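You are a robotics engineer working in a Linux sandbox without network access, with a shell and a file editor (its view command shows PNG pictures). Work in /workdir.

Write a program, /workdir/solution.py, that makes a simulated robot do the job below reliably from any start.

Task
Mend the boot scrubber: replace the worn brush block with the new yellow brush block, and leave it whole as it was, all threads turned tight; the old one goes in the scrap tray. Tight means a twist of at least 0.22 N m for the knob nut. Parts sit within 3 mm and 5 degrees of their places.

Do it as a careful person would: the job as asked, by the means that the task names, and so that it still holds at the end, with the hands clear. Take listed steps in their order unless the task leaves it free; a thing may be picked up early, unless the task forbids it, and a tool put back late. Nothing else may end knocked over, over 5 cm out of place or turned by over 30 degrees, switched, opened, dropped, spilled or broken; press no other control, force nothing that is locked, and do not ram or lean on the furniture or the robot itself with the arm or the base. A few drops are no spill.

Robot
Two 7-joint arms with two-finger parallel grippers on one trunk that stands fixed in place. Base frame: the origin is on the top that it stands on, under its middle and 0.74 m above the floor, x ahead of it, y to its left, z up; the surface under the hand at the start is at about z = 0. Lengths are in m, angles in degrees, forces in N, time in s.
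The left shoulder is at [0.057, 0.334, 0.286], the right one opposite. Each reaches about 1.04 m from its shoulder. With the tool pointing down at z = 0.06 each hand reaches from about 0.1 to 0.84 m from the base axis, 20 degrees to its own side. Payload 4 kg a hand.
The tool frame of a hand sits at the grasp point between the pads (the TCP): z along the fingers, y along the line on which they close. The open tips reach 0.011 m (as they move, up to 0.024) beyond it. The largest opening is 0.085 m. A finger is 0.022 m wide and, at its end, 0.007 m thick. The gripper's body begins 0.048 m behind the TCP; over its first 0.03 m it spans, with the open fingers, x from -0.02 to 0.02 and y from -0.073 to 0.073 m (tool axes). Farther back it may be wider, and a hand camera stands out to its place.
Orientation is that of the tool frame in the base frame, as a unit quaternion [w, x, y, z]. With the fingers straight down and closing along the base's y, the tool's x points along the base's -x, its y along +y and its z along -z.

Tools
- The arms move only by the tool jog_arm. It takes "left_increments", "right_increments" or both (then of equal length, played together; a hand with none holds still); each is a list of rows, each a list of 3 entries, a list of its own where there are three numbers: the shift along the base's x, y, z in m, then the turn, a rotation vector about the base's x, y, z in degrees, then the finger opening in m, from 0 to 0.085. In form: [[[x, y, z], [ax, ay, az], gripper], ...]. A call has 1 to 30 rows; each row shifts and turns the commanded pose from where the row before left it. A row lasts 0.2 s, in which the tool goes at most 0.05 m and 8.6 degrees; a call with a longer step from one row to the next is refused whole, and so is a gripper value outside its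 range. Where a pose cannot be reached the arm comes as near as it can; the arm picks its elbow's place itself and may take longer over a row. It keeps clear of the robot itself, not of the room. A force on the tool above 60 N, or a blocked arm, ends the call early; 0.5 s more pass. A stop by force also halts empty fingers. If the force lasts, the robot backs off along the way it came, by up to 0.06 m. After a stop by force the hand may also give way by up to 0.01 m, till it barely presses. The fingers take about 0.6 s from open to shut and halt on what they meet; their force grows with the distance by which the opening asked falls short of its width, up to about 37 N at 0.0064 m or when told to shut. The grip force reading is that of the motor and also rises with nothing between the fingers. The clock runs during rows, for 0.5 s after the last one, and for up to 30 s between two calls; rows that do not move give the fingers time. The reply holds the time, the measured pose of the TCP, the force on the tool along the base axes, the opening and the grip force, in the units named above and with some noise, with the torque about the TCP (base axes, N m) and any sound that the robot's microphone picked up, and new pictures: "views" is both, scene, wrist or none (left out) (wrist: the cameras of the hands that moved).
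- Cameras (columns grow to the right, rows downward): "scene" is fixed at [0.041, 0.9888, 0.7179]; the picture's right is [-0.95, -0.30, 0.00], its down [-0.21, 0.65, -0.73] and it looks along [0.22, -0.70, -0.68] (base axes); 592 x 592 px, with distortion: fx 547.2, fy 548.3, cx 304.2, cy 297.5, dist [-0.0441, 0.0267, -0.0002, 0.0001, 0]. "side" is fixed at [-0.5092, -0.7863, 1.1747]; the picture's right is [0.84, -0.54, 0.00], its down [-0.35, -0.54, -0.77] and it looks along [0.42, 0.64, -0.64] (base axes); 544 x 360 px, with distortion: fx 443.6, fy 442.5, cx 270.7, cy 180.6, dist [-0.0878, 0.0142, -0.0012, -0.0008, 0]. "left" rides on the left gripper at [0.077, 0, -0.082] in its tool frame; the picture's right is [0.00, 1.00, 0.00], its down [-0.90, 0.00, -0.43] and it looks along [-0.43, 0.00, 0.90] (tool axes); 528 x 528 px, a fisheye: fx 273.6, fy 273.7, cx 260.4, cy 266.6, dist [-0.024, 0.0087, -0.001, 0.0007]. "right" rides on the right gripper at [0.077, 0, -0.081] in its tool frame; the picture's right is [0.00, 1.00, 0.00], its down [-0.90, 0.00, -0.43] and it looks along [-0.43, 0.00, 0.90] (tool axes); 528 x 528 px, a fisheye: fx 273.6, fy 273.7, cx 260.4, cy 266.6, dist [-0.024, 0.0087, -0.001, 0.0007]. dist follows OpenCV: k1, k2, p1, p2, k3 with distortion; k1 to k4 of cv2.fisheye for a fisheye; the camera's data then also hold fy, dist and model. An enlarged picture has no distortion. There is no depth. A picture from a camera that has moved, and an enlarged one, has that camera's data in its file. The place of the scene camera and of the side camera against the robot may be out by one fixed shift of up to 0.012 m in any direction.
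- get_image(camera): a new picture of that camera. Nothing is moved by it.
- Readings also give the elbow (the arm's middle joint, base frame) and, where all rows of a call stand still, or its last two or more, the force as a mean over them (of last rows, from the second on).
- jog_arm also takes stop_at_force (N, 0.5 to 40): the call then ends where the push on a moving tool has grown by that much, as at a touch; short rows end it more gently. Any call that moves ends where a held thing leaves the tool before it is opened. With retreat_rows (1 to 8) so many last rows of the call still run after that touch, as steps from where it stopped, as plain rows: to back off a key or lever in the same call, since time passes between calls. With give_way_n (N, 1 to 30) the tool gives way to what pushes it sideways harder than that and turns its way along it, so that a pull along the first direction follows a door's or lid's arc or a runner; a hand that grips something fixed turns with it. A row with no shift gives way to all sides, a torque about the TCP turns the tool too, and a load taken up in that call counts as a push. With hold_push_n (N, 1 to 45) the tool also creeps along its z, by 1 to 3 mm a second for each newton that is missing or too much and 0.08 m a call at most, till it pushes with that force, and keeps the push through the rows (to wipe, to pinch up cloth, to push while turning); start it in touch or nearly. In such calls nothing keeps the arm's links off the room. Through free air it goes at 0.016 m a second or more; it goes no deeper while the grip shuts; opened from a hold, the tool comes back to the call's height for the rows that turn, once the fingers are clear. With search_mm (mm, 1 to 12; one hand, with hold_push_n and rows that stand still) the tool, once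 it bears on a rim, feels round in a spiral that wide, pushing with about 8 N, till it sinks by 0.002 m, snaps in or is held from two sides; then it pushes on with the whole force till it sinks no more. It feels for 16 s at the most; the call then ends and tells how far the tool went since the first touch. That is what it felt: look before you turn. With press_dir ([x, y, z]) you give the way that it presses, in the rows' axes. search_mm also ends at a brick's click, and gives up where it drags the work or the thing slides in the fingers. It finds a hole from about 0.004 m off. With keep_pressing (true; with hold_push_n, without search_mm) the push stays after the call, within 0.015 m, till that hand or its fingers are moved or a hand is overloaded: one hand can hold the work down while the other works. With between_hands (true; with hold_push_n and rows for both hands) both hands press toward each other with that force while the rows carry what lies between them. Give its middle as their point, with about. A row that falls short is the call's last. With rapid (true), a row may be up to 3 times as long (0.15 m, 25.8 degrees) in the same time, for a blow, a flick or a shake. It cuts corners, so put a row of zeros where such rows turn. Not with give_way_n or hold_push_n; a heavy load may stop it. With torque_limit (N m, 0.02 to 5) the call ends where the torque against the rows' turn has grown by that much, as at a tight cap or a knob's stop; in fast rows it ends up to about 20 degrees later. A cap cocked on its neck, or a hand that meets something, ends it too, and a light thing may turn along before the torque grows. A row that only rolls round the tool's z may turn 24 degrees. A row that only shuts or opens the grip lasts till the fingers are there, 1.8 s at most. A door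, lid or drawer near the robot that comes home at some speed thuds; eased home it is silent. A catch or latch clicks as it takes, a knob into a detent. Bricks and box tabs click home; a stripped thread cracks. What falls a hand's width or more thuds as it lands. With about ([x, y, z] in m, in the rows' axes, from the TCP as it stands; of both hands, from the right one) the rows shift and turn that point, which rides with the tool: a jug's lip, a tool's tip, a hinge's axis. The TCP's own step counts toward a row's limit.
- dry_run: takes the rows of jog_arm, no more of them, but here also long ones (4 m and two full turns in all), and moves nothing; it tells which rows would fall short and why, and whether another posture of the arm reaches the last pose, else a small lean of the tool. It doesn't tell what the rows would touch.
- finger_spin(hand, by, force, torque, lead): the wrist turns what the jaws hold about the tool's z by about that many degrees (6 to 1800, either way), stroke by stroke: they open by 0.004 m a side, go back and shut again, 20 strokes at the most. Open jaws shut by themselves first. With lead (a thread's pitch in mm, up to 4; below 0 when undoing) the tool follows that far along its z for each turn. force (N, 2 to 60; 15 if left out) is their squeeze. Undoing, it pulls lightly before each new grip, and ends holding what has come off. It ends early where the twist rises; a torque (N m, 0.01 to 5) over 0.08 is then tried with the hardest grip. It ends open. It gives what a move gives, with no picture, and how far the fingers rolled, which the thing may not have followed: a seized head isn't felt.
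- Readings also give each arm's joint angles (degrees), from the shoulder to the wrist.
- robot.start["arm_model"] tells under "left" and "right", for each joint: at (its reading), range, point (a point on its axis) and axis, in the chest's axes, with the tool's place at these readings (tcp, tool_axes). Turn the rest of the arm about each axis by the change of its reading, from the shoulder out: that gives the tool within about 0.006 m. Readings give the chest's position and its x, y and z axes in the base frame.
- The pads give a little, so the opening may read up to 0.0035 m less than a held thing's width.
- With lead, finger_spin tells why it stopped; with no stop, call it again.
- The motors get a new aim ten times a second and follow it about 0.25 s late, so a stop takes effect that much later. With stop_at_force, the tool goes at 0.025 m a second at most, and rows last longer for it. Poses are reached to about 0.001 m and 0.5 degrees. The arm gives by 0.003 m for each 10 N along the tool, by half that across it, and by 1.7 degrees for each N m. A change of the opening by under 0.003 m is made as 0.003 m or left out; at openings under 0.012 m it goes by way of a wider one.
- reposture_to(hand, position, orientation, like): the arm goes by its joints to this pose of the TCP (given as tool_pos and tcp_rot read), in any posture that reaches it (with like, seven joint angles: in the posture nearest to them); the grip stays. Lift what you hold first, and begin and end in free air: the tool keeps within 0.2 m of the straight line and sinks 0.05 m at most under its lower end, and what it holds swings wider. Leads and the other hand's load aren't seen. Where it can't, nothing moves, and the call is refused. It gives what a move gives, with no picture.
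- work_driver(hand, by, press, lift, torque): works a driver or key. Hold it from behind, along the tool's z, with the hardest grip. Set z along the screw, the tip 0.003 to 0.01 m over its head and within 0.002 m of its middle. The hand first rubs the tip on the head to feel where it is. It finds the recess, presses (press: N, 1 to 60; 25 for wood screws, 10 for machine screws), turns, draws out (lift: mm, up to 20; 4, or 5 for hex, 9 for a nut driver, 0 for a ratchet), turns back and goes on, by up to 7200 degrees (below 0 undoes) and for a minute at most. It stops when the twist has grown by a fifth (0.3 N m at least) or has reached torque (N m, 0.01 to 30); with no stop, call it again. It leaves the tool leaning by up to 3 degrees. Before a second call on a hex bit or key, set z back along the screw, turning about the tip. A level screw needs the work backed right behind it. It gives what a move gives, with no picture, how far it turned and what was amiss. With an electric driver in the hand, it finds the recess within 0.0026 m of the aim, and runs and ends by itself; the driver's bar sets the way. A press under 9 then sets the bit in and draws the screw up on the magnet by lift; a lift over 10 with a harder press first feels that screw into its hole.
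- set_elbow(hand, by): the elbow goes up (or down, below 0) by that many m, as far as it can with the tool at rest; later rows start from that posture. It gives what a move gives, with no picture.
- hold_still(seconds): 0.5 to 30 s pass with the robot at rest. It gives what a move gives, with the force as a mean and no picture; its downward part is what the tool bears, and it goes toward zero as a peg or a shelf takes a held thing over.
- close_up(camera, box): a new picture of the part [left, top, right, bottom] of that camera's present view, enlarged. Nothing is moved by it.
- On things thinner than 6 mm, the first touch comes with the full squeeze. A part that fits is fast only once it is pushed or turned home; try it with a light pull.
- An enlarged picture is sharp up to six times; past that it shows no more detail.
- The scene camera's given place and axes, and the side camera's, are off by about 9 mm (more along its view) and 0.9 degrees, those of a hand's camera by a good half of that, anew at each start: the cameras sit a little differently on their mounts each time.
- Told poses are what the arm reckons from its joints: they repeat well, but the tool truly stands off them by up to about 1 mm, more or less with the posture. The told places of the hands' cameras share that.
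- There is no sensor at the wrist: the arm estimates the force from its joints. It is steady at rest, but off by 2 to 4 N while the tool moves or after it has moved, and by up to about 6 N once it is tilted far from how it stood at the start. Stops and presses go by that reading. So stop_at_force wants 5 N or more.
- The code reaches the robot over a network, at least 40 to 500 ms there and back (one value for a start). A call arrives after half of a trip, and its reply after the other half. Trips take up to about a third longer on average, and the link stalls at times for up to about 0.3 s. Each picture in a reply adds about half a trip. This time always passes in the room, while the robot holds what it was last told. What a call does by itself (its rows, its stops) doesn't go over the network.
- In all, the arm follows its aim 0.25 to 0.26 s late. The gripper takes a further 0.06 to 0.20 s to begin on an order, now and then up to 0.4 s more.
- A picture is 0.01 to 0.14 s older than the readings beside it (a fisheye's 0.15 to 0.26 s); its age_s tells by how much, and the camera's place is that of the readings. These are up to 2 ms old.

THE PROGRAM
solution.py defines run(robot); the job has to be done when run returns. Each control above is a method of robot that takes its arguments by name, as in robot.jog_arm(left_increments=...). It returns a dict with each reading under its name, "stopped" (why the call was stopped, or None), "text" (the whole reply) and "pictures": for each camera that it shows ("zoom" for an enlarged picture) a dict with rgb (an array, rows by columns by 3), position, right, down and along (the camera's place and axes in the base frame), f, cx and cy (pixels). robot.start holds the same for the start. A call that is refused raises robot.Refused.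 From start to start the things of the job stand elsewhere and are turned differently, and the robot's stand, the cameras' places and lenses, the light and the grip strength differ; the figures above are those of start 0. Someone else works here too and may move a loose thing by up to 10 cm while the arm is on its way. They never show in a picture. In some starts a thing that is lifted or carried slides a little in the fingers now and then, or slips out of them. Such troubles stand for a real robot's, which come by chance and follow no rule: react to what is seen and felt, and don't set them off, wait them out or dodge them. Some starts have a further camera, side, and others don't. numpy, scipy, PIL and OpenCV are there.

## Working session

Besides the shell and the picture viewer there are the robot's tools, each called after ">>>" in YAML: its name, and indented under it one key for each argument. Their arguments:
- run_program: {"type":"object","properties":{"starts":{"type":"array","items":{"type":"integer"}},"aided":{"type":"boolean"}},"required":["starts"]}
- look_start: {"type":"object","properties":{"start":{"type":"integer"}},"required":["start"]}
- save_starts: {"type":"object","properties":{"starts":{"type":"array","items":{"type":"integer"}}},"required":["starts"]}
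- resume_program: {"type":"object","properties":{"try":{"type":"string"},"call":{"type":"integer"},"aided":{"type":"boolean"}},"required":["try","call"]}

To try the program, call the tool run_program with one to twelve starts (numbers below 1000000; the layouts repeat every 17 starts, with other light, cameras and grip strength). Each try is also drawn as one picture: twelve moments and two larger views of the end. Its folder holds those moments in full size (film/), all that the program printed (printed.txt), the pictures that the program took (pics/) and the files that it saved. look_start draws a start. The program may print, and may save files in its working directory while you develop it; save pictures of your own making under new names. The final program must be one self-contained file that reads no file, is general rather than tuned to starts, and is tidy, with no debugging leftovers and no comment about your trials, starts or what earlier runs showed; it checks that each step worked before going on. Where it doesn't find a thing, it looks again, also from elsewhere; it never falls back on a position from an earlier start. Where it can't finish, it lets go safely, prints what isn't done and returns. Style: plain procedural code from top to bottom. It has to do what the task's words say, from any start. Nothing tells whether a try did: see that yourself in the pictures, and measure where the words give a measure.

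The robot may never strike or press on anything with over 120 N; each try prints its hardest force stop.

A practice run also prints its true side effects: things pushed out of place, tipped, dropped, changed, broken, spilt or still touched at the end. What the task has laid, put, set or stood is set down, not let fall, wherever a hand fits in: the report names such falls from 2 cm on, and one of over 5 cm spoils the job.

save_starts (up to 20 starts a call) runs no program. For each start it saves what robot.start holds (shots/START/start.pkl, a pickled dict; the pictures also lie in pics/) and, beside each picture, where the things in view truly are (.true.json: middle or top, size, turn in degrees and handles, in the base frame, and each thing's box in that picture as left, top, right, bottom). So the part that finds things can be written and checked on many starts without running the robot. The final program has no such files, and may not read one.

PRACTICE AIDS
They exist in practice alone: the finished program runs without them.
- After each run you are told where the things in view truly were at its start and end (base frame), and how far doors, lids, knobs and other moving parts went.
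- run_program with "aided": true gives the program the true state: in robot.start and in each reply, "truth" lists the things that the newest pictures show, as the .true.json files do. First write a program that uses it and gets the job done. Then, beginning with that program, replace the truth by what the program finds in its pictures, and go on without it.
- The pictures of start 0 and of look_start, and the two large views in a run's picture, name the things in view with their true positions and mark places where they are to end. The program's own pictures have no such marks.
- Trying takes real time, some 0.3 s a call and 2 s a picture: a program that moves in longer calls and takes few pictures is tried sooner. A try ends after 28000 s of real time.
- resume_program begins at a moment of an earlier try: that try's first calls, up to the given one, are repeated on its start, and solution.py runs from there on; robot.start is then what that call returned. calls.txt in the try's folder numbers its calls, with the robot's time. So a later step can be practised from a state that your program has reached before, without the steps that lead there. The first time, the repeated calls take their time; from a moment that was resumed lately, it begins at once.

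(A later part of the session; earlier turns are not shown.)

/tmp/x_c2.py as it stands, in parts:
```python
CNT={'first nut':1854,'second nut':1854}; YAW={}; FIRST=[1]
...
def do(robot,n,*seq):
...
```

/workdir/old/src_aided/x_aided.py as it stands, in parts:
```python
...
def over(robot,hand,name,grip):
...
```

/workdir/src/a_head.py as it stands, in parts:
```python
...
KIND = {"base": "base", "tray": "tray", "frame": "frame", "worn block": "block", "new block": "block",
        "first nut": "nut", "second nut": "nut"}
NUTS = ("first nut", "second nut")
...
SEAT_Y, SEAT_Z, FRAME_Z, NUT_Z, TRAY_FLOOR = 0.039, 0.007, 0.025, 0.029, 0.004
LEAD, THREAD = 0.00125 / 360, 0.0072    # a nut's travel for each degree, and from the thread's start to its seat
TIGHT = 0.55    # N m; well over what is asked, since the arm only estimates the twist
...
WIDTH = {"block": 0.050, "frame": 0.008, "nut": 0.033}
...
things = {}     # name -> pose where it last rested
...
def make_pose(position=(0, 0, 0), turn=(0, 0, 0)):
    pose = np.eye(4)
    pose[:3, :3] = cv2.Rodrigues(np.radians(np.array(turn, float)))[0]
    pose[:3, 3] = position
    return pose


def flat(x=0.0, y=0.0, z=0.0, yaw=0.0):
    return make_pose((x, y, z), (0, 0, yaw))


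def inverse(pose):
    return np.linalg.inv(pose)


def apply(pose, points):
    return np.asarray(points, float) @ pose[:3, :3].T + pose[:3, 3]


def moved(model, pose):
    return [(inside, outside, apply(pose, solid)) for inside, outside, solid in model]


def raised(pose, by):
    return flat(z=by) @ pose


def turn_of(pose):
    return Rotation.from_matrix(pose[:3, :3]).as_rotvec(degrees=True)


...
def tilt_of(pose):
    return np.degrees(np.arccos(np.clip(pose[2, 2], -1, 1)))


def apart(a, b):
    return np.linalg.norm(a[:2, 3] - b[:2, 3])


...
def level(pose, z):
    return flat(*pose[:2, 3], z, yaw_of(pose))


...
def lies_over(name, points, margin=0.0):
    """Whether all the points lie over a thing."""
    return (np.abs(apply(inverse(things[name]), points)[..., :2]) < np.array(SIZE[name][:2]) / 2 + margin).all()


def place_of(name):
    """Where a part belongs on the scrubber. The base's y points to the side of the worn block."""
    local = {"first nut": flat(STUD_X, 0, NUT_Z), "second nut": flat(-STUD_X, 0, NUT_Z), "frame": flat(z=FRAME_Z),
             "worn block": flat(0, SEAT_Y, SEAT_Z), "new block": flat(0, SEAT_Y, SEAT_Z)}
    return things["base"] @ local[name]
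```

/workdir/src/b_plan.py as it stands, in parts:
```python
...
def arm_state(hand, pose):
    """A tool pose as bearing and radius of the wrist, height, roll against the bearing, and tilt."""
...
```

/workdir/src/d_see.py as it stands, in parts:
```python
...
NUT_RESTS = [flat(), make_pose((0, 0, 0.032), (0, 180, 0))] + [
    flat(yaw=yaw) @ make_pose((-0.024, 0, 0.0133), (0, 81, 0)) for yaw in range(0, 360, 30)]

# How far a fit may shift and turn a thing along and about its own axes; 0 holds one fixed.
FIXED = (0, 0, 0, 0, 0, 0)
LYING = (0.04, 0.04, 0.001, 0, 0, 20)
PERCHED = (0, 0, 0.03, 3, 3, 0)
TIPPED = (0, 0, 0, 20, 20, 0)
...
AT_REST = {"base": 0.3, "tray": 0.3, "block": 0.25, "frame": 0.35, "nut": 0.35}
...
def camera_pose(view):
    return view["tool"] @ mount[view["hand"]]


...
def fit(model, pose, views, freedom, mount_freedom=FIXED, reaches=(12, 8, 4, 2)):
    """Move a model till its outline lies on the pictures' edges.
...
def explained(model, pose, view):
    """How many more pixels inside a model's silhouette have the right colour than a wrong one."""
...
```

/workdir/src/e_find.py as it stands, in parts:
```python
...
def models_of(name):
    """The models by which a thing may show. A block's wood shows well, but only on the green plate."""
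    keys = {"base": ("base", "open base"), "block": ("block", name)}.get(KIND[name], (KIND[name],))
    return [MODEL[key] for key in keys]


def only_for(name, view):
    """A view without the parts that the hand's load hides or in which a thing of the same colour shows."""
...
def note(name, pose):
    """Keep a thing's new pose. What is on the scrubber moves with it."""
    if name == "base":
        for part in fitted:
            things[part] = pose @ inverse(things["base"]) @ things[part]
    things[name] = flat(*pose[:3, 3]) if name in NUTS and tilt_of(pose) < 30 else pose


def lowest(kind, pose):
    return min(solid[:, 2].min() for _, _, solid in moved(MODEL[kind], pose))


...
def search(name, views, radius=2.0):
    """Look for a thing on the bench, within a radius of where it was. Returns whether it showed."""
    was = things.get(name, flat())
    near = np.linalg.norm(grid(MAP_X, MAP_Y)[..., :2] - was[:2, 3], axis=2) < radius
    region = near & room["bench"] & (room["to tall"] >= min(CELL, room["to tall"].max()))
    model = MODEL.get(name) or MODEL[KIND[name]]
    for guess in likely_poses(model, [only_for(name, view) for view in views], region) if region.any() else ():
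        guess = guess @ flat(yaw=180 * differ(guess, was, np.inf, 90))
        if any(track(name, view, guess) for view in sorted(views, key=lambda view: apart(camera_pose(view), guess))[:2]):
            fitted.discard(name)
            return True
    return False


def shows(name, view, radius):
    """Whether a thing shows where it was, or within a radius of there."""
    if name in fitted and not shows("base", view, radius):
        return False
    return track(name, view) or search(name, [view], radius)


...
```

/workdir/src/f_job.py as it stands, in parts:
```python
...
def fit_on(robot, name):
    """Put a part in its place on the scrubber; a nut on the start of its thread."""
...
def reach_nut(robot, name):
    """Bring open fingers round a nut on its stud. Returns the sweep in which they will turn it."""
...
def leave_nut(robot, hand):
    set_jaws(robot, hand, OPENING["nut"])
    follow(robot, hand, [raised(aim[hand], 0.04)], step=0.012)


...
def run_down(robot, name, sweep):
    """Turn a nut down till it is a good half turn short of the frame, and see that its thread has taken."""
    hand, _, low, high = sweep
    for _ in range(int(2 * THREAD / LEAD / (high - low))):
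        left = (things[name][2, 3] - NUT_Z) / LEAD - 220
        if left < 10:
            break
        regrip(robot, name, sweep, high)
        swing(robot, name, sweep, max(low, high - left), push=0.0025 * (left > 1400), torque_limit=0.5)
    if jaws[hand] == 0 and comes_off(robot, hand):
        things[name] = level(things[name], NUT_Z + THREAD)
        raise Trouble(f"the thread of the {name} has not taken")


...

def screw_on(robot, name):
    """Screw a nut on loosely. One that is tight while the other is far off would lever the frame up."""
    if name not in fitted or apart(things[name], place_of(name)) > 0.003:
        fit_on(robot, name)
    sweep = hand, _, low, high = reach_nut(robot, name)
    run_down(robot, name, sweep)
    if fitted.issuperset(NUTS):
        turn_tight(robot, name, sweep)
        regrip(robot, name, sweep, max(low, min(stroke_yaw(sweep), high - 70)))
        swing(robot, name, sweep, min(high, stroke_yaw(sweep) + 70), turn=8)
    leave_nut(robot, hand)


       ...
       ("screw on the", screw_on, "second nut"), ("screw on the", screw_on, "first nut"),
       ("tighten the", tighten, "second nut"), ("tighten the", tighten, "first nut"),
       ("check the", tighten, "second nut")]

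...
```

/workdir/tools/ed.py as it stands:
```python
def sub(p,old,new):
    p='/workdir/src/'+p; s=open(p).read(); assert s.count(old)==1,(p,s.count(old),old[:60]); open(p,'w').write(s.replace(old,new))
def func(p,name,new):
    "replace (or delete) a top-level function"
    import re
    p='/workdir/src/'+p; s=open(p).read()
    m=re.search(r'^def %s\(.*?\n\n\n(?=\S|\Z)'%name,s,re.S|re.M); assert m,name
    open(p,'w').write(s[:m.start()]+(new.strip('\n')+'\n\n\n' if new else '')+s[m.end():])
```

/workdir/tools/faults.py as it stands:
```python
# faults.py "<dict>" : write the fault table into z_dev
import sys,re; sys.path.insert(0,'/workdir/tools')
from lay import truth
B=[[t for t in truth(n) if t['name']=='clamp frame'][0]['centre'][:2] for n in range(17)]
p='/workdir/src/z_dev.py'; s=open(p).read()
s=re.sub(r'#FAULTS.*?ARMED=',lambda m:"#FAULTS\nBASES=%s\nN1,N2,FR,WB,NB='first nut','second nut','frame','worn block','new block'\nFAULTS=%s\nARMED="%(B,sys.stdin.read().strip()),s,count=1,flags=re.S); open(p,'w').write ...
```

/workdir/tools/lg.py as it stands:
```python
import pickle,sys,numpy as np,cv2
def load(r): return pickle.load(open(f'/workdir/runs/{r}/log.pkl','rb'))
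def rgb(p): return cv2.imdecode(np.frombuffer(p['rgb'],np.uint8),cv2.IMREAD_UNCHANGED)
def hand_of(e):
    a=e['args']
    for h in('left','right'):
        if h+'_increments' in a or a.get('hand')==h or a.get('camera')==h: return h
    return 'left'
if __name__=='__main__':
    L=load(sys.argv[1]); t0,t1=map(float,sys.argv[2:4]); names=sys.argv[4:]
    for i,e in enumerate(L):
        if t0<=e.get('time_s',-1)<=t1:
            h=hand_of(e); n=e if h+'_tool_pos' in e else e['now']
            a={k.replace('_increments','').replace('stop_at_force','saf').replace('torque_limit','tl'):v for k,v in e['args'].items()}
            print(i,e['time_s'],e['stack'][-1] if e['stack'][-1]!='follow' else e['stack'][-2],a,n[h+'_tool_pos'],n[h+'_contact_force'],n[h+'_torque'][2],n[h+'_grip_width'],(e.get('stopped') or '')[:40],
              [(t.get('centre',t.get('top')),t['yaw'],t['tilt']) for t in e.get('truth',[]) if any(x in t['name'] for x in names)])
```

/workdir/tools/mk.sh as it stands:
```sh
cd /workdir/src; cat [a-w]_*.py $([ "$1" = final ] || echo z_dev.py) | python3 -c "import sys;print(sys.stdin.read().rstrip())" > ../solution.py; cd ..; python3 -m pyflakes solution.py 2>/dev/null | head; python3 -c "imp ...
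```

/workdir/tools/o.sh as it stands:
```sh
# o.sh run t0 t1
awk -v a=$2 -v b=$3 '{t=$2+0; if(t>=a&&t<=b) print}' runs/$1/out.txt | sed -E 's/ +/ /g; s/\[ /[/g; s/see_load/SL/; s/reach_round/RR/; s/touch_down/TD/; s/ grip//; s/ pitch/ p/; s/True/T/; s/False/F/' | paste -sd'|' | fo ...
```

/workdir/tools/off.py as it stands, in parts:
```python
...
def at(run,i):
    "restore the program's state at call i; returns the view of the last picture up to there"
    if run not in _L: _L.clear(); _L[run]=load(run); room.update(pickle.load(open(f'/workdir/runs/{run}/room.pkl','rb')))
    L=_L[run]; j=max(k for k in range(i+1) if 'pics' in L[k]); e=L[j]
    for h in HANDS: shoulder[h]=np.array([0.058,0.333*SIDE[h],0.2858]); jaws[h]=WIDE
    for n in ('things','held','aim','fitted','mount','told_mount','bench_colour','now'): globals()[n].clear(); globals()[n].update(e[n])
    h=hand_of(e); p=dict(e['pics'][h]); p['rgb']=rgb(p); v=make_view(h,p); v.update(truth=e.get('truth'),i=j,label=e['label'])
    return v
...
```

```bash
cd /workdir && cat /tmp/x_c2.py > /tmp/x4.py; cat >> /tmp/x4.py <<'E'
def test(robot):
    A,B=NUTS; CNT.update({A:2160,B:2160}); FIRST.clear()
    robot.hold_still(seconds=0.5)
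    do(robot,A,'T',100); do(robot,B,'T',100)
    do(robot,A,'T',-146); do(robot,B,'T',100)
    do(robot,A,'T',100); do(robot,B,'T')
E
python3 tools/res.py 010_start61 19 /tmp/x4.py; python3 tools/tq3.py 009 008 | cut -c1-200
```

```text
34 fir 44.85..45.04 -> 44.68..44.69 n=2224 max2277 | sec 44.85..45.04 -> 44.82..44.91 n=2162 max2162 |
35 fir 44.85..45.04 -> 44.66..44.66 n=2235 max2288 | sec 44.85..45.04 -> 44.83..44.91 n=2161 max2161 |
36 fir 44.85..45.04 -> 44.67..44.68 n=2227 max2277 | sec 44.85..45.04 -> 44.83..44.91 n=2162 max2162 |
37 fir 44.86..45.04 -> 44.71..44.72 n=2217 max2278 | sec 44.85..45.04 -> 44.84..44.92 n=2161 max2161 |
38 fir 44.85..45.04 -> 44.68..44.68 n=2226 max2279 | sec 44.85..45.04 -> 44.83..44.91 n=2161 max2161 |
39 fir 44.85..45.04 -> 44.65..44.67 n=2233 max2296 | sec 44.85..45.04 -> 44.84..44.91 n=2161 max2161 |
41 fir 44.84..45.04 -> 44.68..44.68 n=2228 max2286 | sec 44.84..44.89 -> 44.73..44.86 n=2161 max2161 |
42 fir 44.82..45.08 sec 44.85..45.04
45
47 fir 44.85..45.04 -> 44.66..44.66 n=2233 max2283 | sec 44.85..45.04 -> 44.84..44.91 n=2161 max2161 |
48 fir 44.86..45.05 -> 44.69..44.72 n=2215 max2271 | sec 44.85..45.04 -> 44.50..44.71 n=2232 max2233 |
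49 fir 44.81..44.87 sec 44.85..45.04
23 fir 44.85..45.04 -> 44.63..44.65 n=2236 max2273 | sec 44.84..45.03 -> 44.84..44.92 n=2161 max2161 |
26 fir 44.84..45.04 -> 44.66..44.71 n=2220 max2267 | sec 44.86..45.05 -> 44.60..44.69 n=2225 max2225 |
29 fir 44.85..45.04 -> 44.66..44.67 n=2231 max2277 | sec 44.85..45.04 -> 44.83..44.91 n=2161 max2161 |
33 fir 44.85..45.04 sec 44.85..45.04
35 fir 44.85..45.04 sec 44.85..45.04 -> 45.90..45.98 n=1855 max1855 |
38 fir 44.85..45.05 sec 44.85..45.04
39 fir 44.85..45.04 -> 44.67..44.68 n=2227 max2275 | sec 44.85..45.04 -> 44.83..44.91 n=2161 max2161 |
42 fir 44.82..45.07 -> 44.70..44.79 n=2208 max2267 | sec 44.85..45.04 -> 44.63..44.71 n=2218 max2218 |
45 fir 44.85..44.94 -> 44.69..44.64 n=2224 max2283 | sec 44.85..45.04 -> 44.84..44.91 n=2162 max2162 |
47 fir 44.85..45.04 -> 44.66..44.67 n=2232 max2278 | sec 44.85..45.04 -> 44.83..44.91 n=2161 max2161 |
48 fir 44.86..45.05 -> 44.67..44.66 n=2232 max2281 | sec 44.82..45.08 -> 44.74..44.94 n=2161 max2161 |
49 fir 44.85..44.88 -> 44.64..44.61 n=2235 max2276 | sec 44.85..45.04 -> 44.84..44.91 n=2161 max2161 |
```

>>> resume_program:
  try: "010_start61"
  call: 20
  aided: true

```text
start 61: the program ran to its end; ended at 465 s after 239 calls; force stops 0; side effects: none; picture: runs/015_start61/film.png
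truly, at the start (base frame, m): scrubber base middle [0.214, -0.097, 0.021], turned -83.0 degrees; yellow brush block middle [0.253, -0.092, 0.029], turned -83.0 degrees; yellow brush block middle [0.264, -0.368, 0.022], turned 149.0 degrees; clamp frame middle [0.214, -0.097, 0.048], turned -83.0 degrees; knob nut middle [0.199, 0.024, 0.045], turned -83.0 degrees; knob nut middle [0.229, -0.218, 0.045], turned -83.0 degrees; worn brush block middle [0.176, -0.101, 0.029], turned -83.0 degrees; scrap tray top [0.26, 0.295, 0.004], turned -90.0 degrees; leaflet middle [0.575, 0.023, 0.133], turned -72.0 degrees; scrap tray middle [0.26, 0.295, 0.018], turned -90.0 degrees
truly, at the end (base frame, m): scrubber base middle [0.214, -0.097, 0.021], turned -83.0 degrees; yellow brush block middle [0.253, -0.092, 0.029], turned -83.0 degrees; yellow brush block middle [0.264, -0.368, 0.022], turned 149.0 degrees; clamp frame middle [0.215, -0.097, 0.048], turned -83.0 degrees; knob nut middle [0.199, 0.024, 0.045], turned -23.0 degrees; knob nut middle [0.229, -0.218, 0.045], turned -165.0 degrees; worn brush block middle [0.176, -0.102, 0.029], turned -83.0 degrees; scrap tray top [0.26, 0.295, 0.004], turned -90.0 degrees; repair log book middle [0.32, -0.635, 0.009], turned -93.0 degrees; leaflet middle [0.575, 0.023, 0.133], turned -72.0 degrees
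fir T>235 100>100
sec T>249 100>100
fir T>243 -146>-146
sec T>273 100>99
fir T>160 100>100
sec T>242
```

```bash
cd /workdir && cat tools/ed.py && cat src/b_plan.py && cat tools/nut.py | head -30
```

```text
def sub(p,old,new):
    p='/workdir/src/'+p; s=open(p).read(); assert s.count(old)==1,(p,s.count(old),old[:60]); open(p,'w').write(s.replace(old,new))
def func(p,name,new):
    "replace (or delete) a top-level function"
    import re
    p='/workdir/src/'+p; s=open(p).read()
    m=re.search(r'^def %s\(.*?\n\n\n(?=\S|\Z)'%name,s,re.S|re.M); assert m,name
    open(p,'w').write(s[:m.start()]+(new.strip('\n')+'\n\n\n' if new else '')+s[m.end():])
# ---------------------------------------------------------------- reach and room

def arm_state(hand, pose):
    """A tool pose as bearing and radius of the wrist, height, roll against the bearing, and tilt."""
    wrist = pose[:3, 3] - WRIST * pose[:3, 2] - shoulder[hand]
    bearing = np.degrees(np.arctan2(wrist[1], wrist[0]))
    yaw = closing_yaw(pose)
    tilt = turn_of(inverse(flat(yaw=yaw) @ DOWN) @ pose)
    return np.array([bearing, np.hypot(wrist[0], wrist[1]), pose[2, 3], wrap(yaw - bearing), *tilt])


def state_pose(hand, state):
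    bearing, radius, height, roll = state[:4]
    pose = flat(yaw=bearing + roll) @ DOWN @ make_pose(turn=state[4:])
    wrist = shoulder[hand][:2] + radius * np.array([np.cos(np.radians(bearing)), np.sin(np.radians(bearing))])
    pose[:3, 3] = [*(wrist + WRIST * pose[:2, 2]), height]
    return pose


def arm_shape(hand, pose):
    """The wrist's distance from the shoulder, the upper arm's lean and the wrist's bend, with the elbow up."""
    wrist = pose[:3, 3] - WRIST * pose[:3, 2] - shoulder[hand]
    stretch = np.linalg.norm(wrist)
    cosine = (UPPER_ARM ** 2 + stretch ** 2 - FOREARM ** 2) / (2 * UPPER_ARM * stretch)
    upper = np.arccos(wrist[2] / stretch) - np.arccos(min(cosine, 1))
    forearm = wrist - UPPER_ARM * np.array([*(np.sin(upper) * wrist[:2] / np.hypot(*wrist[:2])), np.cos(upper)])
    return stretch, np.degrees(upper), np.degrees(np.arccos(np.clip(forearm @ pose[:3, 2] / FOREARM, -1, 1)))


def on_map(layer, points):
    points = np.asarray(points)
    rows = np.clip(np.rint((points[..., 0] - MAP_X[0]) / CELL).astype(int), 0, len(MAP_X) - 1)
    columns = np.clip(np.rint((points[..., 1] - MAP_Y[0]) / CELL).astype(int), 0, len(MAP_Y) - 1)
    return layer[rows, columns]


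def hand_room(hand, pose):
    """The gap between the hand and the tall things: the mast, the arms' feet and what stands on the bench."""
    centres, radii = apply(pose, HAND_BALLS[:, :3]), HAND_BALLS[:, 3]
    return (tall_gap(hand, centres) - radii).min()


def tall_gap(hand, points):
    gap = np.hypot(on_map(room["to tall"], points), np.maximum(points[:, 2] - TALL, 0))
    feet = [((*shoulder[h][:2], 0), (*shoulder[h][:2], 0.3 if h == hand else 0.7), 0.052) for h in HANDS]
    for start, end, radius in MAST + feet:
        start, axis = np.array(start), np.subtract(end, start)
        share = np.clip((points - start) @ axis / (axis @ axis), 0, 1)
        gap = np.minimum(gap, np.linalg.norm(points - start - share[:, None] * axis, axis=1) - radius)
    return gap


def low_gap(points, without=()):
    """The distance of points from the things of the job."""
    boxes = [(pose, SIZE[KIND[name]]) for name, pose in things.items() if name not in without]
    if "base" in things:
        boxes += [(things["base"], (0.184, 0.132, 0.052)), (things["base"], (0.26, 0.02, STUD_TOP))]
    gap = np.full(len(points), 1.0)
    for pose, size in boxes:
        half = np.array(size) / 2
        outside = np.abs(apply(inverse(pose), points) - [0, 0, half[2]]) - half
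        gap = np.minimum(gap, np.linalg.norm(np.maximum(outside, 0), axis=1))
    return gap


def underside(kind):
    length, width, _ = SIZE[kind]
    return np.array([(x, y, 0) for x in np.linspace(-length / 2, length / 2, int(length / 0.025) + 2)
                     for y in np.linspace(-width / 2, width / 2, int(width / 0.025) + 2)])


def strain(hand, pose):
    """How awkward a tool pose is for an arm; infinite where it cannot go there."""
    stretch, upper, bend = arm_shape(hand, pose)
    if not NEAREST < stretch < FARTHEST or upper < 5 or bend > MOST_BEND:   # An upright upper arm may flip over.
        return np.inf
    bearing, radius, _, roll, sideways, lean, _ = arm_state(hand, pose)
    if radius < 0.16 or abs(bearing) > 125 or abs(roll) > 150.5 or abs(sideways) > 5 or abs(lean) > MOST_LEAN + 3:
        return np.inf
    gap, centres = hand_room(hand, pose), apply(pose, HAND_BALLS[:, :3])
    if gap < 0.006 or (np.minimum(centres[:, 2], low_gap(centres)) < HAND_BALLS[:, 3]).any():
        return np.inf
    return (max(0, 0.03 - gap) * 120 + max(0, 0.28 - stretch) * 40 + max(0, stretch - 0.68) * 30
            + max(0, 12 - upper) / 6 + (roll / 110) ** 4)


def column_strain(hand, pose, height):
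    """The strain of coming down on a pose from above."""
    low = strain(hand, pose)
    return low if low == np.inf else max(low, *(strain(hand, raised(pose, height * s)) for s in (0.5, 1)))


def overhead(hand, pose):
    """The pose straight above another from which the hand's camera sees the most."""
    return min((raised(pose, height) for height in (0.14, 0.11, 0.08, 0.06)),
               key=lambda above: (strain(hand, above) - 10 * above[2, 3], above[2, 3]))


def detours(hand, goal):
    """Ways to a goal, the shortest first: straight, or by a swing at another radius, height or roll."""
    first, last = arm_state(hand, aim[hand]), arm_state(hand, goal)
    low = min(first[2], last[2])
    scale, ways = [np.radians(max(first[1], last[1])), 1, 1, 0.003, 0.003, 0.003, 0.003], []
    for lift, ramp, *swing_at in itertools.product((0, 0.015, 0.03, 0.045, 0.06, 0.09, 0.14), (0.3, 0),
                                                   (np.nan, 0.24, 0.27, 0.3, 0.33, 0.37, 0.42, 0.5, 0.6),
                                                   (np.nan, low, HIGH), (np.nan, 0, -80, 80)):
        corners = first + np.outer([0, ramp, 1 - ramp, 1], last - first)
        corners[1:3, 1:4] = np.where(np.isnan(swing_at), corners[1:3, 1:4], swing_at)
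        corners[:, 2] = np.maximum(corners[:, 2], low + lift)
        lengths = np.linalg.norm(np.diff(corners, axis=0) * scale, axis=1)
        ways.append((lengths.sum() / 2 + lift + 3 * corners[:, 2].max() * (hand in held), corners, lengths))
    for cost, corners, lengths in sorted(ways, key=lambda way: way[0]):
        states = np.vstack([corners[:1]] + [np.linspace(start, end, int(length / 0.024) + 2)[1:]
                                            for start, end, length in zip(corners, corners[1:], lengths)])
        ceiling = (shoulder[hand][2] - WRIST * np.cos(np.radians(states[:, 5]))
                   + np.sqrt(np.maximum(FARTHEST ** 2 - states[:, 1] ** 2, 0)))
        states[:, 2] = np.minimum(states[:, 2], ceiling)
        yield cost, states


def route(hand, goal):
    """Poses that lead round the arm's foot to the goal, no higher than the things on the way ask for."""
    span = max(jaws[hand], now[hand + "_grip_width"]) / 2 + 0.01
    low_points, without = box((-0.011, 0.011), (-span, 0, span), (0.024,)), ()
    if hand in held:
        name, grip = held[hand]
        low_points, without = np.vstack([low_points, apply(inverse(grip), underside(KIND[name]))]), (name,)

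    def room_at(pose):
        return min(hand_room(hand, pose), tall_gap(hand, apply(pose, low_points)).min())

    wanted = min(0.037, room_at(aim[hand]), room_at(goal)) - 0.002
    least_upper, best = min(4, arm_shape(hand, aim[hand])[1] - 1), (np.inf, None)
    for cost, states in detours(hand, goal):
        if cost >= best[0]:
            break
        tightest = 0
        for state in np.vstack([states[start::7] for start in (0, 4, 2, 6, 1, 3, 5)]):
            pose = state_pose(hand, state)
            stretch, upper, bend = arm_shape(hand, pose)
            gap, below = room_at(pose), low_gap(apply(pose, low_points), without).min()
            tightest = max(tightest, 8 * (wanted - gap), 0.015 * (11 - upper), 20 * (0.022 - below))
            if (cost + tightest >= best[0] or not NEAREST - 0.004 < stretch < FARTHEST + 0.003 or upper < least_upper
                    or bend > MOST_BEND + 2 or gap < min(0.004, wanted) or below < 0.013):
                break
        else:
            best = (cost + tightest, states)
    if best[1] is None:
        raise Trouble(f"the {hand} hand has no free way")
    return [state_pose(hand, state) for state in best[1]] + [goal]


def grips(kind):
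    """The ways to grip a kind of thing, each with what it costs. The widest leans take a nut that has fallen over."""
    yaws = range(0, 360, 30) if kind == "nut" else (0, 180)
    alongs = (0, -0.02, 0.02, -0.038, 0.038) if kind == "block" else (0,)
    leans = LEANS + (-41, 41, -48, 48, -56, 56, -81, 81, -140, 140, 180) * (kind == "nut")
    return [(abs(lean) / 6 + abs(along) * 70, grip_on(kind, yaw, lean, along))
            for yaw, lean, along in itertools.product(yaws, leans, alongs)]


def way_to_take(name, goals=()):
    """The hand and the grip that best take a thing where it lies, if possible such that they reach one of the goals."""
    kind, best = KIND[name], (np.inf, None)
    fingers = np.vstack(finger_solids(OPENING[kind]))
    for (cost, grip), hand in itertools.product(sorted(grips(kind), key=lambda way: way[0]), HANDS):
        pose = things[name] @ grip
        if name not in fitted:
            cost += 500 * max(0, 0.008 - low_gap(apply(pose, fingers), (name,)).min())
        if cost < best[0]:
            cost += column_strain(hand, pose, 0.08) + 0.3 * is_resting(hand)
        if goals and cost < best[0]:
            cost += min(50, *(column_strain(hand, goal @ grip, HOVER[kind]) for goal in goals))
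        if cost < best[0]:
            best = (cost, (hand, grip))
    if best[1] is None:
        raise Trouble(f"no hand can take the {name}")
    return best[1]


def free_spot(name, hand, grip, for_both=False):
    """A bare place on the bench, near the thing, where this hand can set it down."""
    kind, source = KIND[name], things[name]
    spots = np.array([(x, y, 0) for x in np.arange(0.08, 0.8, 0.02) for y in np.arange(-0.8, 0.8, 0.02)])
    radii = {h: np.linalg.norm(spots[:, :2] - shoulder[h][:2], axis=1) for h in HANDS}
    costs = 10 * np.linalg.norm(spots[:, :2] - source[:2, 3], axis=1)
    for h in HANDS if for_both else (hand,):
        costs += (200 if for_both else 20) * np.maximum(0, np.abs(radii[h] - 0.47) - 0.15)
    costs += 30 * np.maximum(0, 0.22 - spots[:, 0])
    usable = (on_map(room["to foreign"], spots) > SIZE[kind][1] / 2 + 0.02) & (low_gap(spots, (name,)) > 0.04)
    outline, best = underside(kind), (np.inf, None)
    for index in sorted(np.flatnonzero(usable), key=costs.__getitem__):
        if costs[index] > best[0]:
            break
        for turn in (0, -20, 20, -45, 45, -70, 70, -90, 90, -120, 120):
            spot = flat(*spots[index], yaw_of(source) + turn)
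            points = apply(spot, outline)
            margin = min(on_map(room["to foreign"], points).min(), low_gap(points, (name,)).min(),
                         tall_gap(hand, points + [0, 0, 0.1]).min())
            if margin > (0.035 if kind == "nut" else 0.02):
                cost = (costs[index] + abs(turn) / 200 + 60 * max(0, 0.04 - margin)
                        + column_strain(hand, spot @ grip, 0.12))
                if cost < best[0]:
                    best = (cost, spot)
    if best[1] is None:
        raise Trouble(f"there is no room for the {name}")
    return best[1]


def sector(name):
    """(hand, lean, lowest yaw, highest yaw) of the strokes that turn a nut on its stud."""
    axis, best = flat(*place_of(name)[:3, 3]), (np.inf, None)
    for hand, lean in itertools.product(HANDS, LEANS):
        yaws = arm_state(hand, axis @ DOWN)[0] + np.arange(-150, 151, 15)
        strains = [column_strain(hand, axis @ grip_on("nut", yaw, lean), 0.05) for yaw in yaws]
        for low, high in itertools.combinations(range(len(yaws)), 2):
            if 3 <= high - low <= 14:
                cost = abs(lean) / 4 + max(strains[low:high + 1]) + 60 / (high - low)
                if cost < best[0]:
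                    best = (cost, (hand, lean, yaws[low], yaws[high]))
    if best[1] is None:
        raise Trouble(f"no hand can turn the {name}")
    return best[1]


# nut.py run name t0 t1: estimate against truth at each picture
exec(open('/workdir/tools/off.py').read())
run,name,t0,t1=sys.argv[1],sys.argv[2],*map(float,sys.argv[3:5])
L=load(run); P=[(i,e) for i,e in enumerate(L) if 'pics' in e]
for (i,e),(j,f) in zip(P,P[1:]):
    if t0<e['now']['time_s']<t1:
        p=f['things'][name]; c=apply(p,(0,0,SIZE[KIND[name]][2]/2)); T=min([t for t in e['truth'] if LAB[name]==t['name']] or [dict(centre=[0,0,0],tilt=0,yaw=0)],key=lambda t:np.linalg.norm(t['centre']-c))
        print(i,round(e['now']['time_s']),e['stack'][-2][:5],np.int32(c*1000).tolist(),round(tilt_of(p)),round(yaw_of(p)),'|',np.int32(np.array(T['centre'])*1000).tolist(),T['tilt'],round(T['yaw']),[q for n,q in e.get('q',[])])
```

```bash
cd /workdir && cp -r src src_010 && python3 - <<'E'
import sys; sys.path.insert(0,'tools')
from ed import *
sub('a_head.py','0.00125 / 360, 0.0072','0.00125 / 360, 0.0075')
func('e_find.py','track','''
def rests(name, guess):
    """The poses in which a thing may lie about a guessed one: a loose nut may have fallen over."""
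    if name not in NUTS or name in fitted:
        return [guess]
    ground = flat(*apply(guess, PIVOT)[:2], lowest("nut", guess) * lies_over("base", guess[:3, 3], 0.02))
    return [guess] + [ground @ rest for rest in NUT_RESTS]


def track(name, view, guesses=()):
    """Measure a thing that lies about as it did, or as one of some guesses. Returns whether it showed there."""
    kind, guesses, view, best = KIND[name], guesses or [things[name]], only_for(name, view), -np.inf
    perched = kind in WIDTH and name not in fitted and lies_over("base", guesses[0][:3, 3], 0.02)
    for guess, model in itertools.product(guesses, models_of(name)):
        middle = flat(*apply(guess, PIVOT))
        attitude = inverse(middle) @ guess
        freedom = np.dot([1, perched, tilt_of(guess) > 30], [LYING, PERCHED, TIPPED])
        pose, share = fit(moved(model, attitude), middle, [view], freedom)
        merit = explained(model, pose @ attitude, view) if len(guesses) > 1 else share
        if share > AT_REST[kind] and merit > best:
            pose, best = level(pose, (pose if perched else middle)[2, 3]) @ attitude, 1.03 * merit
            note(name, raised(pose, max(0, -lowest(kind, pose))))
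    return best > -np.inf
''')
sub('e_find.py','''        if any(track(name, view, guess) for view in sorted(views, key=lambda view: apart(camera_pose(view), guess))[:2]):
''','''        nearest = sorted(views, key=lambda view: apart(camera_pose(view), guess))[:2]
        if any(track(name, view, rests(name, guess)) for view in nearest):
''')
sub('e_find.py','return track(name, view) or search','return track(name, view, rests(name, things[name])) or search')
sub('d_see.py','''# How far a fit may shift''','''PIVOT = (0, 0, 0.024)   # the point of a thing at rest about which a fit turns it

# How far a fit may shift''')
sub('d_see.py','''for yaw in range(0, 360, 30)]

PIVOT''','''for yaw in range(0, 360, 30)]
PIVOT''')
sub('f_job.py','''    """Turn a nut down till it is a good half turn short of the frame, and see that its thread has taken."""''','''    """Turn a nut down till it is just short of the frame, and see that its thread has taken."""''')
sub('f_job.py','NUT_Z) / LEAD - 220','NUT_Z) / LEAD - 20')
sub('f_job.py','(left > 1400)','(left > 1700)')
func('f_job.py','screw_on','''
def screw_on(robot, name):
    """Screw a nut on loosely. One that is tight while the other is far off would lever the frame up."""
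    if name not in fitted or apart(things[name], place_of(name)) > 0.003:
        fit_on(robot, name)
    sweep = reach_nut(robot, name)
    run_down(robot, name, sweep)
    leave_nut(robot, sweep[0])
''')
sub('f_job.py','''       ("tighten the", tighten, "second nut"), ("tighten the", tighten, "first nut"),
       ("check the", tighten, "second nut")]''','''       ("tighten the", tighten, "first nut"), ("tighten the", tighten, "second nut"),
       ("check the", tighten, "first nut")]''')
E
grep -n "track(" src/*.py tools/*.py | cut -c1-150; python3 tools/nut.py 010_start67 'first nut' 500 900 | head -24; cat tools/off.py; grep -v '^#' runs/010_start67/out.txt | head -8; grep -v '^#' runs/010_start57/out.txt | head
```

```text
src/e_find.py:43:def track(name, view, guesses=()):
src/e_find.py:92:        if any(track(name, view, rests(name, guess)) for view in nearest):
src/e_find.py:102:    return track(name, view, rests(name, things[name])) or search(name, [view], radius)
src/f_job.py:18:    if not track(name, look(robot, hand)) or differ(seen, things[name], 0.007, 8):
src/f_job.py:121:        track("base", view)
src/f_job.py:183:    if not track(name, look(robot, hand)):
201 500 reach [301, 119, 16] 0 0 | [301, 120, 16] 0 -74 [0.57]
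210 537 find [301, 119, 16] 0 0 | [301, 120, 16] 0 -74 [0.87]
217 572 find [301, 119, 16] 0 0 | [301, 120, 16] 0 -74 [0.65]
219 575 reach [301, 119, 16] 0 0 | [301, 120, 16] 0 -74 [0.57]
# offline use of the vision code on logged pictures
import sys; sys.path.insert(0,'/workdir/tools')
from lg import *
import glob
for f in sorted(glob.glob('/workdir/src/[a-w]_*.py')): exec(compile(open(f).read(),f,'exec'),globals())
np.set_printoptions(suppress=True,precision=2,linewidth=170)
def views_of(run):
    L=load(run); V=[]
    told_mount.clear()
    for h in HANDS: shoulder[h]=np.array([0.06,0.33*SIDE[h],0.2858])
    for i,e in enumerate(L):
        if 'pics' in e:
            h=hand_of(e); now.update(e['now']); p=dict(e['pics'][h]); p['rgb']=rgb(p)
            if h not in told_mount: told_mount[h]=mount[h]=e.get('told_mount',{}).get(h,inverse(tool_pose(h))@told_camera(p))
            v=make_view(h,p); v['rgb']=p['rgb'] if False else v['rgb']; v.update(label=e['label'],truth=e.get('truth'),things=e['things'],held=e['held'],i=i,t=now['time_s'],stack=e['stack'],logmount=e.get('mount'),fitted=e['fitted']); V.append(v)
    for h in HANDS: learn_bench_colour(min([v for v in V if v['hand']==h][:5],key=lambda v:np.linalg.norm(v['tool'][:2,3]-[0.2,0])))
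    return V
def forget(V):
    for v in V:
        for k in ('bench','green','red','yellow','wood','grey','blue','dark','clear','brass'): v.pop(k,None)
def true_of(v,label,near,h):
    c=[t for t in v['truth'] if t['name']==label]
    if not c: return None
    t=min(c,key=lambda t:np.linalg.norm(np.array(t.get('centre',t.get('top'))[:2])-near[:2,3])); c=t.get('centre',t.get('top'))
    return flat(c[0],c[1],c[2]-h/2 if h else 0,yaw_of(near)+wrap(t['yaw']-yaw_of(near),180)*('nut' not in label))
def draw(v,items,sc=2,crop=None,reach=3):
    im=cv2.resize(np.uint8(v['rgb'][...,::-1]),None,fx=sc,fy=sc,interpolation=cv2.INTER_CUBIC); allp=[]
    for model,pose in items:
        for ins,out,solids in model:
            _,px,n=outline(v,pose,solids); allp.append(px)
            for p in px: cv2.circle(im,np.int32((p+.5)*sc).tolist(),1,(255,255,0),-1)
        if reach:
          for p in edges(v,pose,model,reach)[1]: cv2.circle(im,np.int32((p+.5)*sc).tolist(),1,(255,0,255),-1)
    if crop:
        c=np.clip(np.vstack(allp),0,527); c=(c.min(0)+c.max(0))/2*sc
        im=cv2.getRectSubPix(im,crop,(float(int(c[0]))+.5,float(int(c[1]))+.5))
    cv2.putText(im,str(v.get('i'))+' '+v.get('label',''),(3,12),0,0.42,(0,255,255),1)
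    return im
def classes(v):
    im=np.uint8(v['rgb'][...,::-1]*0.5)
    for n,c in (('wood',(0,90,160)),('bench',(140,180,210)),('grey',(255,255,255)),('green',(0,200,0)),('red',(0,0,255)),('yellow',(0,255,255)),('blue',(255,0,0))): im[colour(v,n)]=c
    im[~colour(v,'clear')]+=np.uint8([60,0,60])
    return im
def sheet(ims,nc,out='/workdir/view/a.png',sc=1):
    ims=[cv2.resize(i,None,fx=sc,fy=sc,interpolation=cv2.INTER_AREA) for i in ims]
    while len(ims)%nc: ims.append(np.zeros_like(ims[0]))
    cv2.imwrite(out,np.vstack([np.hstack(ims[i:i+nc]) for i in range(0,len(ims),nc)]))
def cal_views(run):
    V=views_of(run); things.clear(); fitted.clear(); held.clear(); S=V[:8]
    for h in HANDS: calibrate([v for v in S if v['hand']==h])
    ok=read_bench(S)
    return V,ok
_L={}
def at(run,i):
    "restore the program's state at call i; returns the view of the last picture up to there"
    if run not in _L: _L.clear(); _L[run]=load(run); room.update(pickle.load(open(f'/workdir/runs/{run}/room.pkl','rb')))
    L=_L[run]; j=max(k for k in range(i+1) if 'pics' in L[k]); e=L[j]
    for h in HANDS: shoulder[h]=np.array([0.058,0.333*SIDE[h],0.2858]); jaws[h]=WIDE
    for n in ('things','held','aim','fitted','mount','told_mount','bench_colour','now'): globals()[n].clear(); globals()[n].update(e[n])
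    h=hand_of(e); p=dict(e['pics'][h]); p['rgb']=rgb(p); v=make_view(h,p); v.update(truth=e.get('truth'),i=j,label=e['label'])
    return v
LAB={'first nut':'knob nut','second nut':'knob nut','frame':'clamp frame','worn block':'worn brush block','new block':'yellow brush block','base':'scrubber base','tray':'scrap tray'}
layout 16 {('second nut', False): (1, -0.003), ('frame', True): (12, 0), ('new block', 'bias'): (-0.003, 0.003)}
DROP second nut
At 353 s: the second nut has slipped.
At 387 s: the second nut is not where it was.
At 425 s: the second nut has moved.
At 463 s: the second nut is not where it was.
At 500 s: the second nut has moved.
At 537 s: the second nut is not where it was.
layout 6 {('first nut', False): (1, -0.002), ('second nut', 'tip'): 2}
DROP first nut
At 189 s: the first nut has slipped.
At 219 s: the first nut is not where it was.
TIPPED 81
TIPPED 180
At 645 s: the new block sits askew in the fingers.
At 798 s: the second nut has moved.
At 833 s: the second nut is not where it was.
At 868 s: the second nut has moved.
```

```bash
cd /workdir && cat > /tmp/t10.py <<'E'
exec(open('/workdir/tools/off.py').read())
for run in ['010_start67','010_start57','010_start65','010_start52','010_start55']:
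    L=load(run); o=[]
    for i,e in enumerate(L):
        n=e['label'].split(' ',1)[1]
        if 'pics' in e and n in NUTS and e['stack'][-2]=='reach_round' and tilt_of(e['things'][n])>30:
            v=at(run,i); was=things[n]; ok=track(n,v); p=things[n]; c=apply(p,(0,0,.016))
            T=min([t for t in e['truth'] if 'nut' in t['name']],key=lambda t:np.linalg.norm(t['centre']-c))
            print(run[-2:],i,ok,'moved %.1f %.0f'%(apart(was,p)*1000,np.linalg.norm(turn_of(inverse(was)@p))),'err',np.round((c-T['centre'])*1000,1),'before',np.round((apply(was,(0,0,.016))-T['centre'])*1000,1),round(tilt_of(p)),T['tilt'],'lean',arm_state(v['hand'],v['tool'])[5].round())
E
python3 /tmp/t10.py
```

```text
67 183 True moved 0.2 0 err [-0.2 -0.2 -0.2] before [-0.3 -0.4 -0.2] 81 90 lean -25.0
67 201 True moved 0.2 0 err [-0.4 -0.3 -0.2] before [-0.4 -0.5 -0.2] 81 90 lean -25.0
67 219 True moved 1.8 0 err [ 0.5 -0.  -0.2] before [-0.6 -1.4 -0.2] 81 90 lean -25.0
57 102 True moved 1.2 1 err [-3.2  1.5  2.8] before [-2.4  0.6  3. ] 180 180 lean -40.0
57 214 True moved 1.0 1 err [ 0.1  0.  -0.2] before [ 0.8  0.5 -0.2] 81 90 lean 39.0
57 352 True moved 0.9 3 err [-0.1 -0.1  0. ] before [-0.2 -1.   0. ] 180 180 lean 40.0
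57 369 True moved 1.3 3 err [0.8 0.8 0. ] before [2.1 0.9 0. ] 180 180 lean 40.0
57 391 True moved 1.4 6 err [-0.1  1.8  0. ] before [-0.9  0.7  0. ] 180 180 lean 40.0
65 332 True moved 0.7 0 err [-0.4  0.1 -0.2] before [-0.5  0.7 -0.2] 81 90 lean 33.0Traceback (most recent call last):
  File "/tmp/t10.py", line 8, in <module>
    T=min([t for t in e['truth'] if 'nut' in t['name']],key=lambda t:np.linalg.norm(t['centre']-c))
ValueError: min() iterable argument is empty
```

```bash
cd /workdir && python3 - <<'E'
import sys; sys.path.insert(0,'tools')
from ed import *
sub('e_find.py','''    things[name] = flat(*pose[:3, 3]) if name in NUTS and tilt_of(pose) < 30 else pose
''','''    if name in NUTS and abs(tilt_of(pose) - 90) > 60:
        pose = make_pose(pose[:3, 3], (0, 180 * (tilt_of(pose) > 90), 0))
    things[name] = pose
''')
sub('e_find.py','"""Keep a thing\'s new pose. What is on the scrubber moves with it."""','"""Keep a thing\'s new pose. What is on the scrubber moves with it; a nut that stands has no yaw."""')
E
python3 tools/lg.py 010_start53 176 192 nut | cut -c1-230; python3 tools/lg.py 010_start52 895 910 | cut -c1-200; bash tools/o.sh 010_start57 600 650 | cut -c1-140
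```

```text
79 176.4 set_jaws {'left': 1} [0.3423, 0.4359, 0.0682] [0.0, -1.3, -0.5] -0.07 0.0462  [([0.341, 0.435, 0.052], -169.0, 0), ([0.242, 0.212, 0.045], -114.0, 0)]
81 180.1 swing {'left': 12} [0.3418, 0.4358, 0.0682] [-0.2, -1.9, -1.3] 0.07 0.0462  [([0.341, 0.435, 0.052], -169.0, 0), ([0.242, 0.212, 0.045], -114.0, 0)]
82 181.8 set_jaws {'left': 1} [0.341, 0.4366, 0.0677] [-1.5, -1.5, -0.2] 0.11 0.0329  [([0.341, 0.435, 0.052], -169.0, 0), ([0.242, 0.212, 0.045], -114.0, 0)]
83 185.1 swing {'left': 11, 'tl': 0.9} [0.3417, 0.4351, 0.0687] [-1.1, -5.3, -1.8] 0.01 0.0329  [([0.341, 0.436, 0.053], 41.0, 0), ([0.242, 0.212, 0.045], -114.0, 0)]
84 186.1 comes_off {'left': 2} [0.3412, 0.4364, 0.0731] [-0.4, -0.6, -1.7] -0.07 0.0329  [([0.341, 0.437, 0.058], 41.0, 0), ([0.242, 0.212, 0.045], -114.0, 0)]
85 187.1 comes_off {'left': 2} [0.3414, 0.4354, 0.0687] [1.8, -2.9, -1.2] 0.0 0.0329  [([0.341, 0.436, 0.053], 41.0, 1), ([0.242, 0.212, 0.045], -114.0, 0)]
86 188.3 feel {'left': 5, 'saf': 14} [0.3403, 0.4361, 0.0679] [-0.8, -0.9, -2.3] 0.14 0.0329 stopped in row 3 (left hand): the force  [([0.34, 0.436, 0.052], 41.0, 0), ([0.242, 0.213, 0.045], -114.0, 0)]
87 189.4 feel {'left': 8, 'saf': 9} [0.3403, 0.4361, 0.0679] [-1.0, -0.5, -0.9] 0.07 0.0329 stopped in row 3 (left hand): the force  [([0.34, 0.436, 0.052], 41.0, 0), ([0.242, 0.213, 0.045], -114.0, 0)]
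88 190.5 set_jaws {'left': 1} [0.3414, 0.4366, 0.068] [-0.6, -0.2, -1.4] 0.1 0.0462  [([0.34, 0.436, 0.052], 41.0, 0), ([0.242, 0.213, 0.045], -114.0, 0)]
89 191.5 let_go {'left': 2} [0.3408, 0.4366, 0.0904] [0.1, -0.2, -1.2] 0.04 0.0462  [([0.34, 0.436, 0.052], 41.0, 0), ([0.242, 0.213, 0.045], -114.0, 0)]
411 900.0 go {'right': 30} [0.4564, -0.1002, 0.323] [0.9, 0.2, -0.6] -0.16 0.0852  []
412 904.7 go {'right': 20} [0.342, 0.2319, 0.1668] [2.5, 0.1, -1.2] -0.23 0.0852  []
414 907.8 reach_round {'right': 4} [0.3394, 0.2323, 0.1022] [3.0, -0.9, 0.1] -0.02 0.0464  []
#272 630s track new block T 0.3 z0 t0|#274 634s RR new block left [0.7, 38.23, 7.99]|#280 645s SL T q0.71 [-23.4 0.1 26.1] p 0.4|At 645 s: t
```

```bash
cd /workdir && python3 tools/faults.py <<< "{16:{(N2,False):(1,-0.003)},9:{(N1,True):(1,0.002)},13:{(N2,'tip'):1}}" && bash tools/mk.sh && grep -n "^FAULTS" src/z_dev.py && cat tools/tr.sh
```

```text
1412 solution.py
6:FAULTS={16:{(N2,False):(1,-0.003)},9:{(N1,True):(1,0.002)},13:{(N2,'tip'):1}}
for r in runs/$1*; do echo "$(basename $r): $(cat $r/out.txt $r/printed.txt 2>/dev/null | grep -E '^At|DROP|BIAS|TIPPED|sinks_in False|touch_down ([3-9]|1[0-9])' | sed -E 's/^At ([0-9]+) s:( the)?/\1/; s/^#[0-9]+ //; s/touch_down/TD/; s/ is not where it was./ NW/; s/first nut/N1/; s/second nut/N2/' | cut -c1-60| paste -sd'|')"; done
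```

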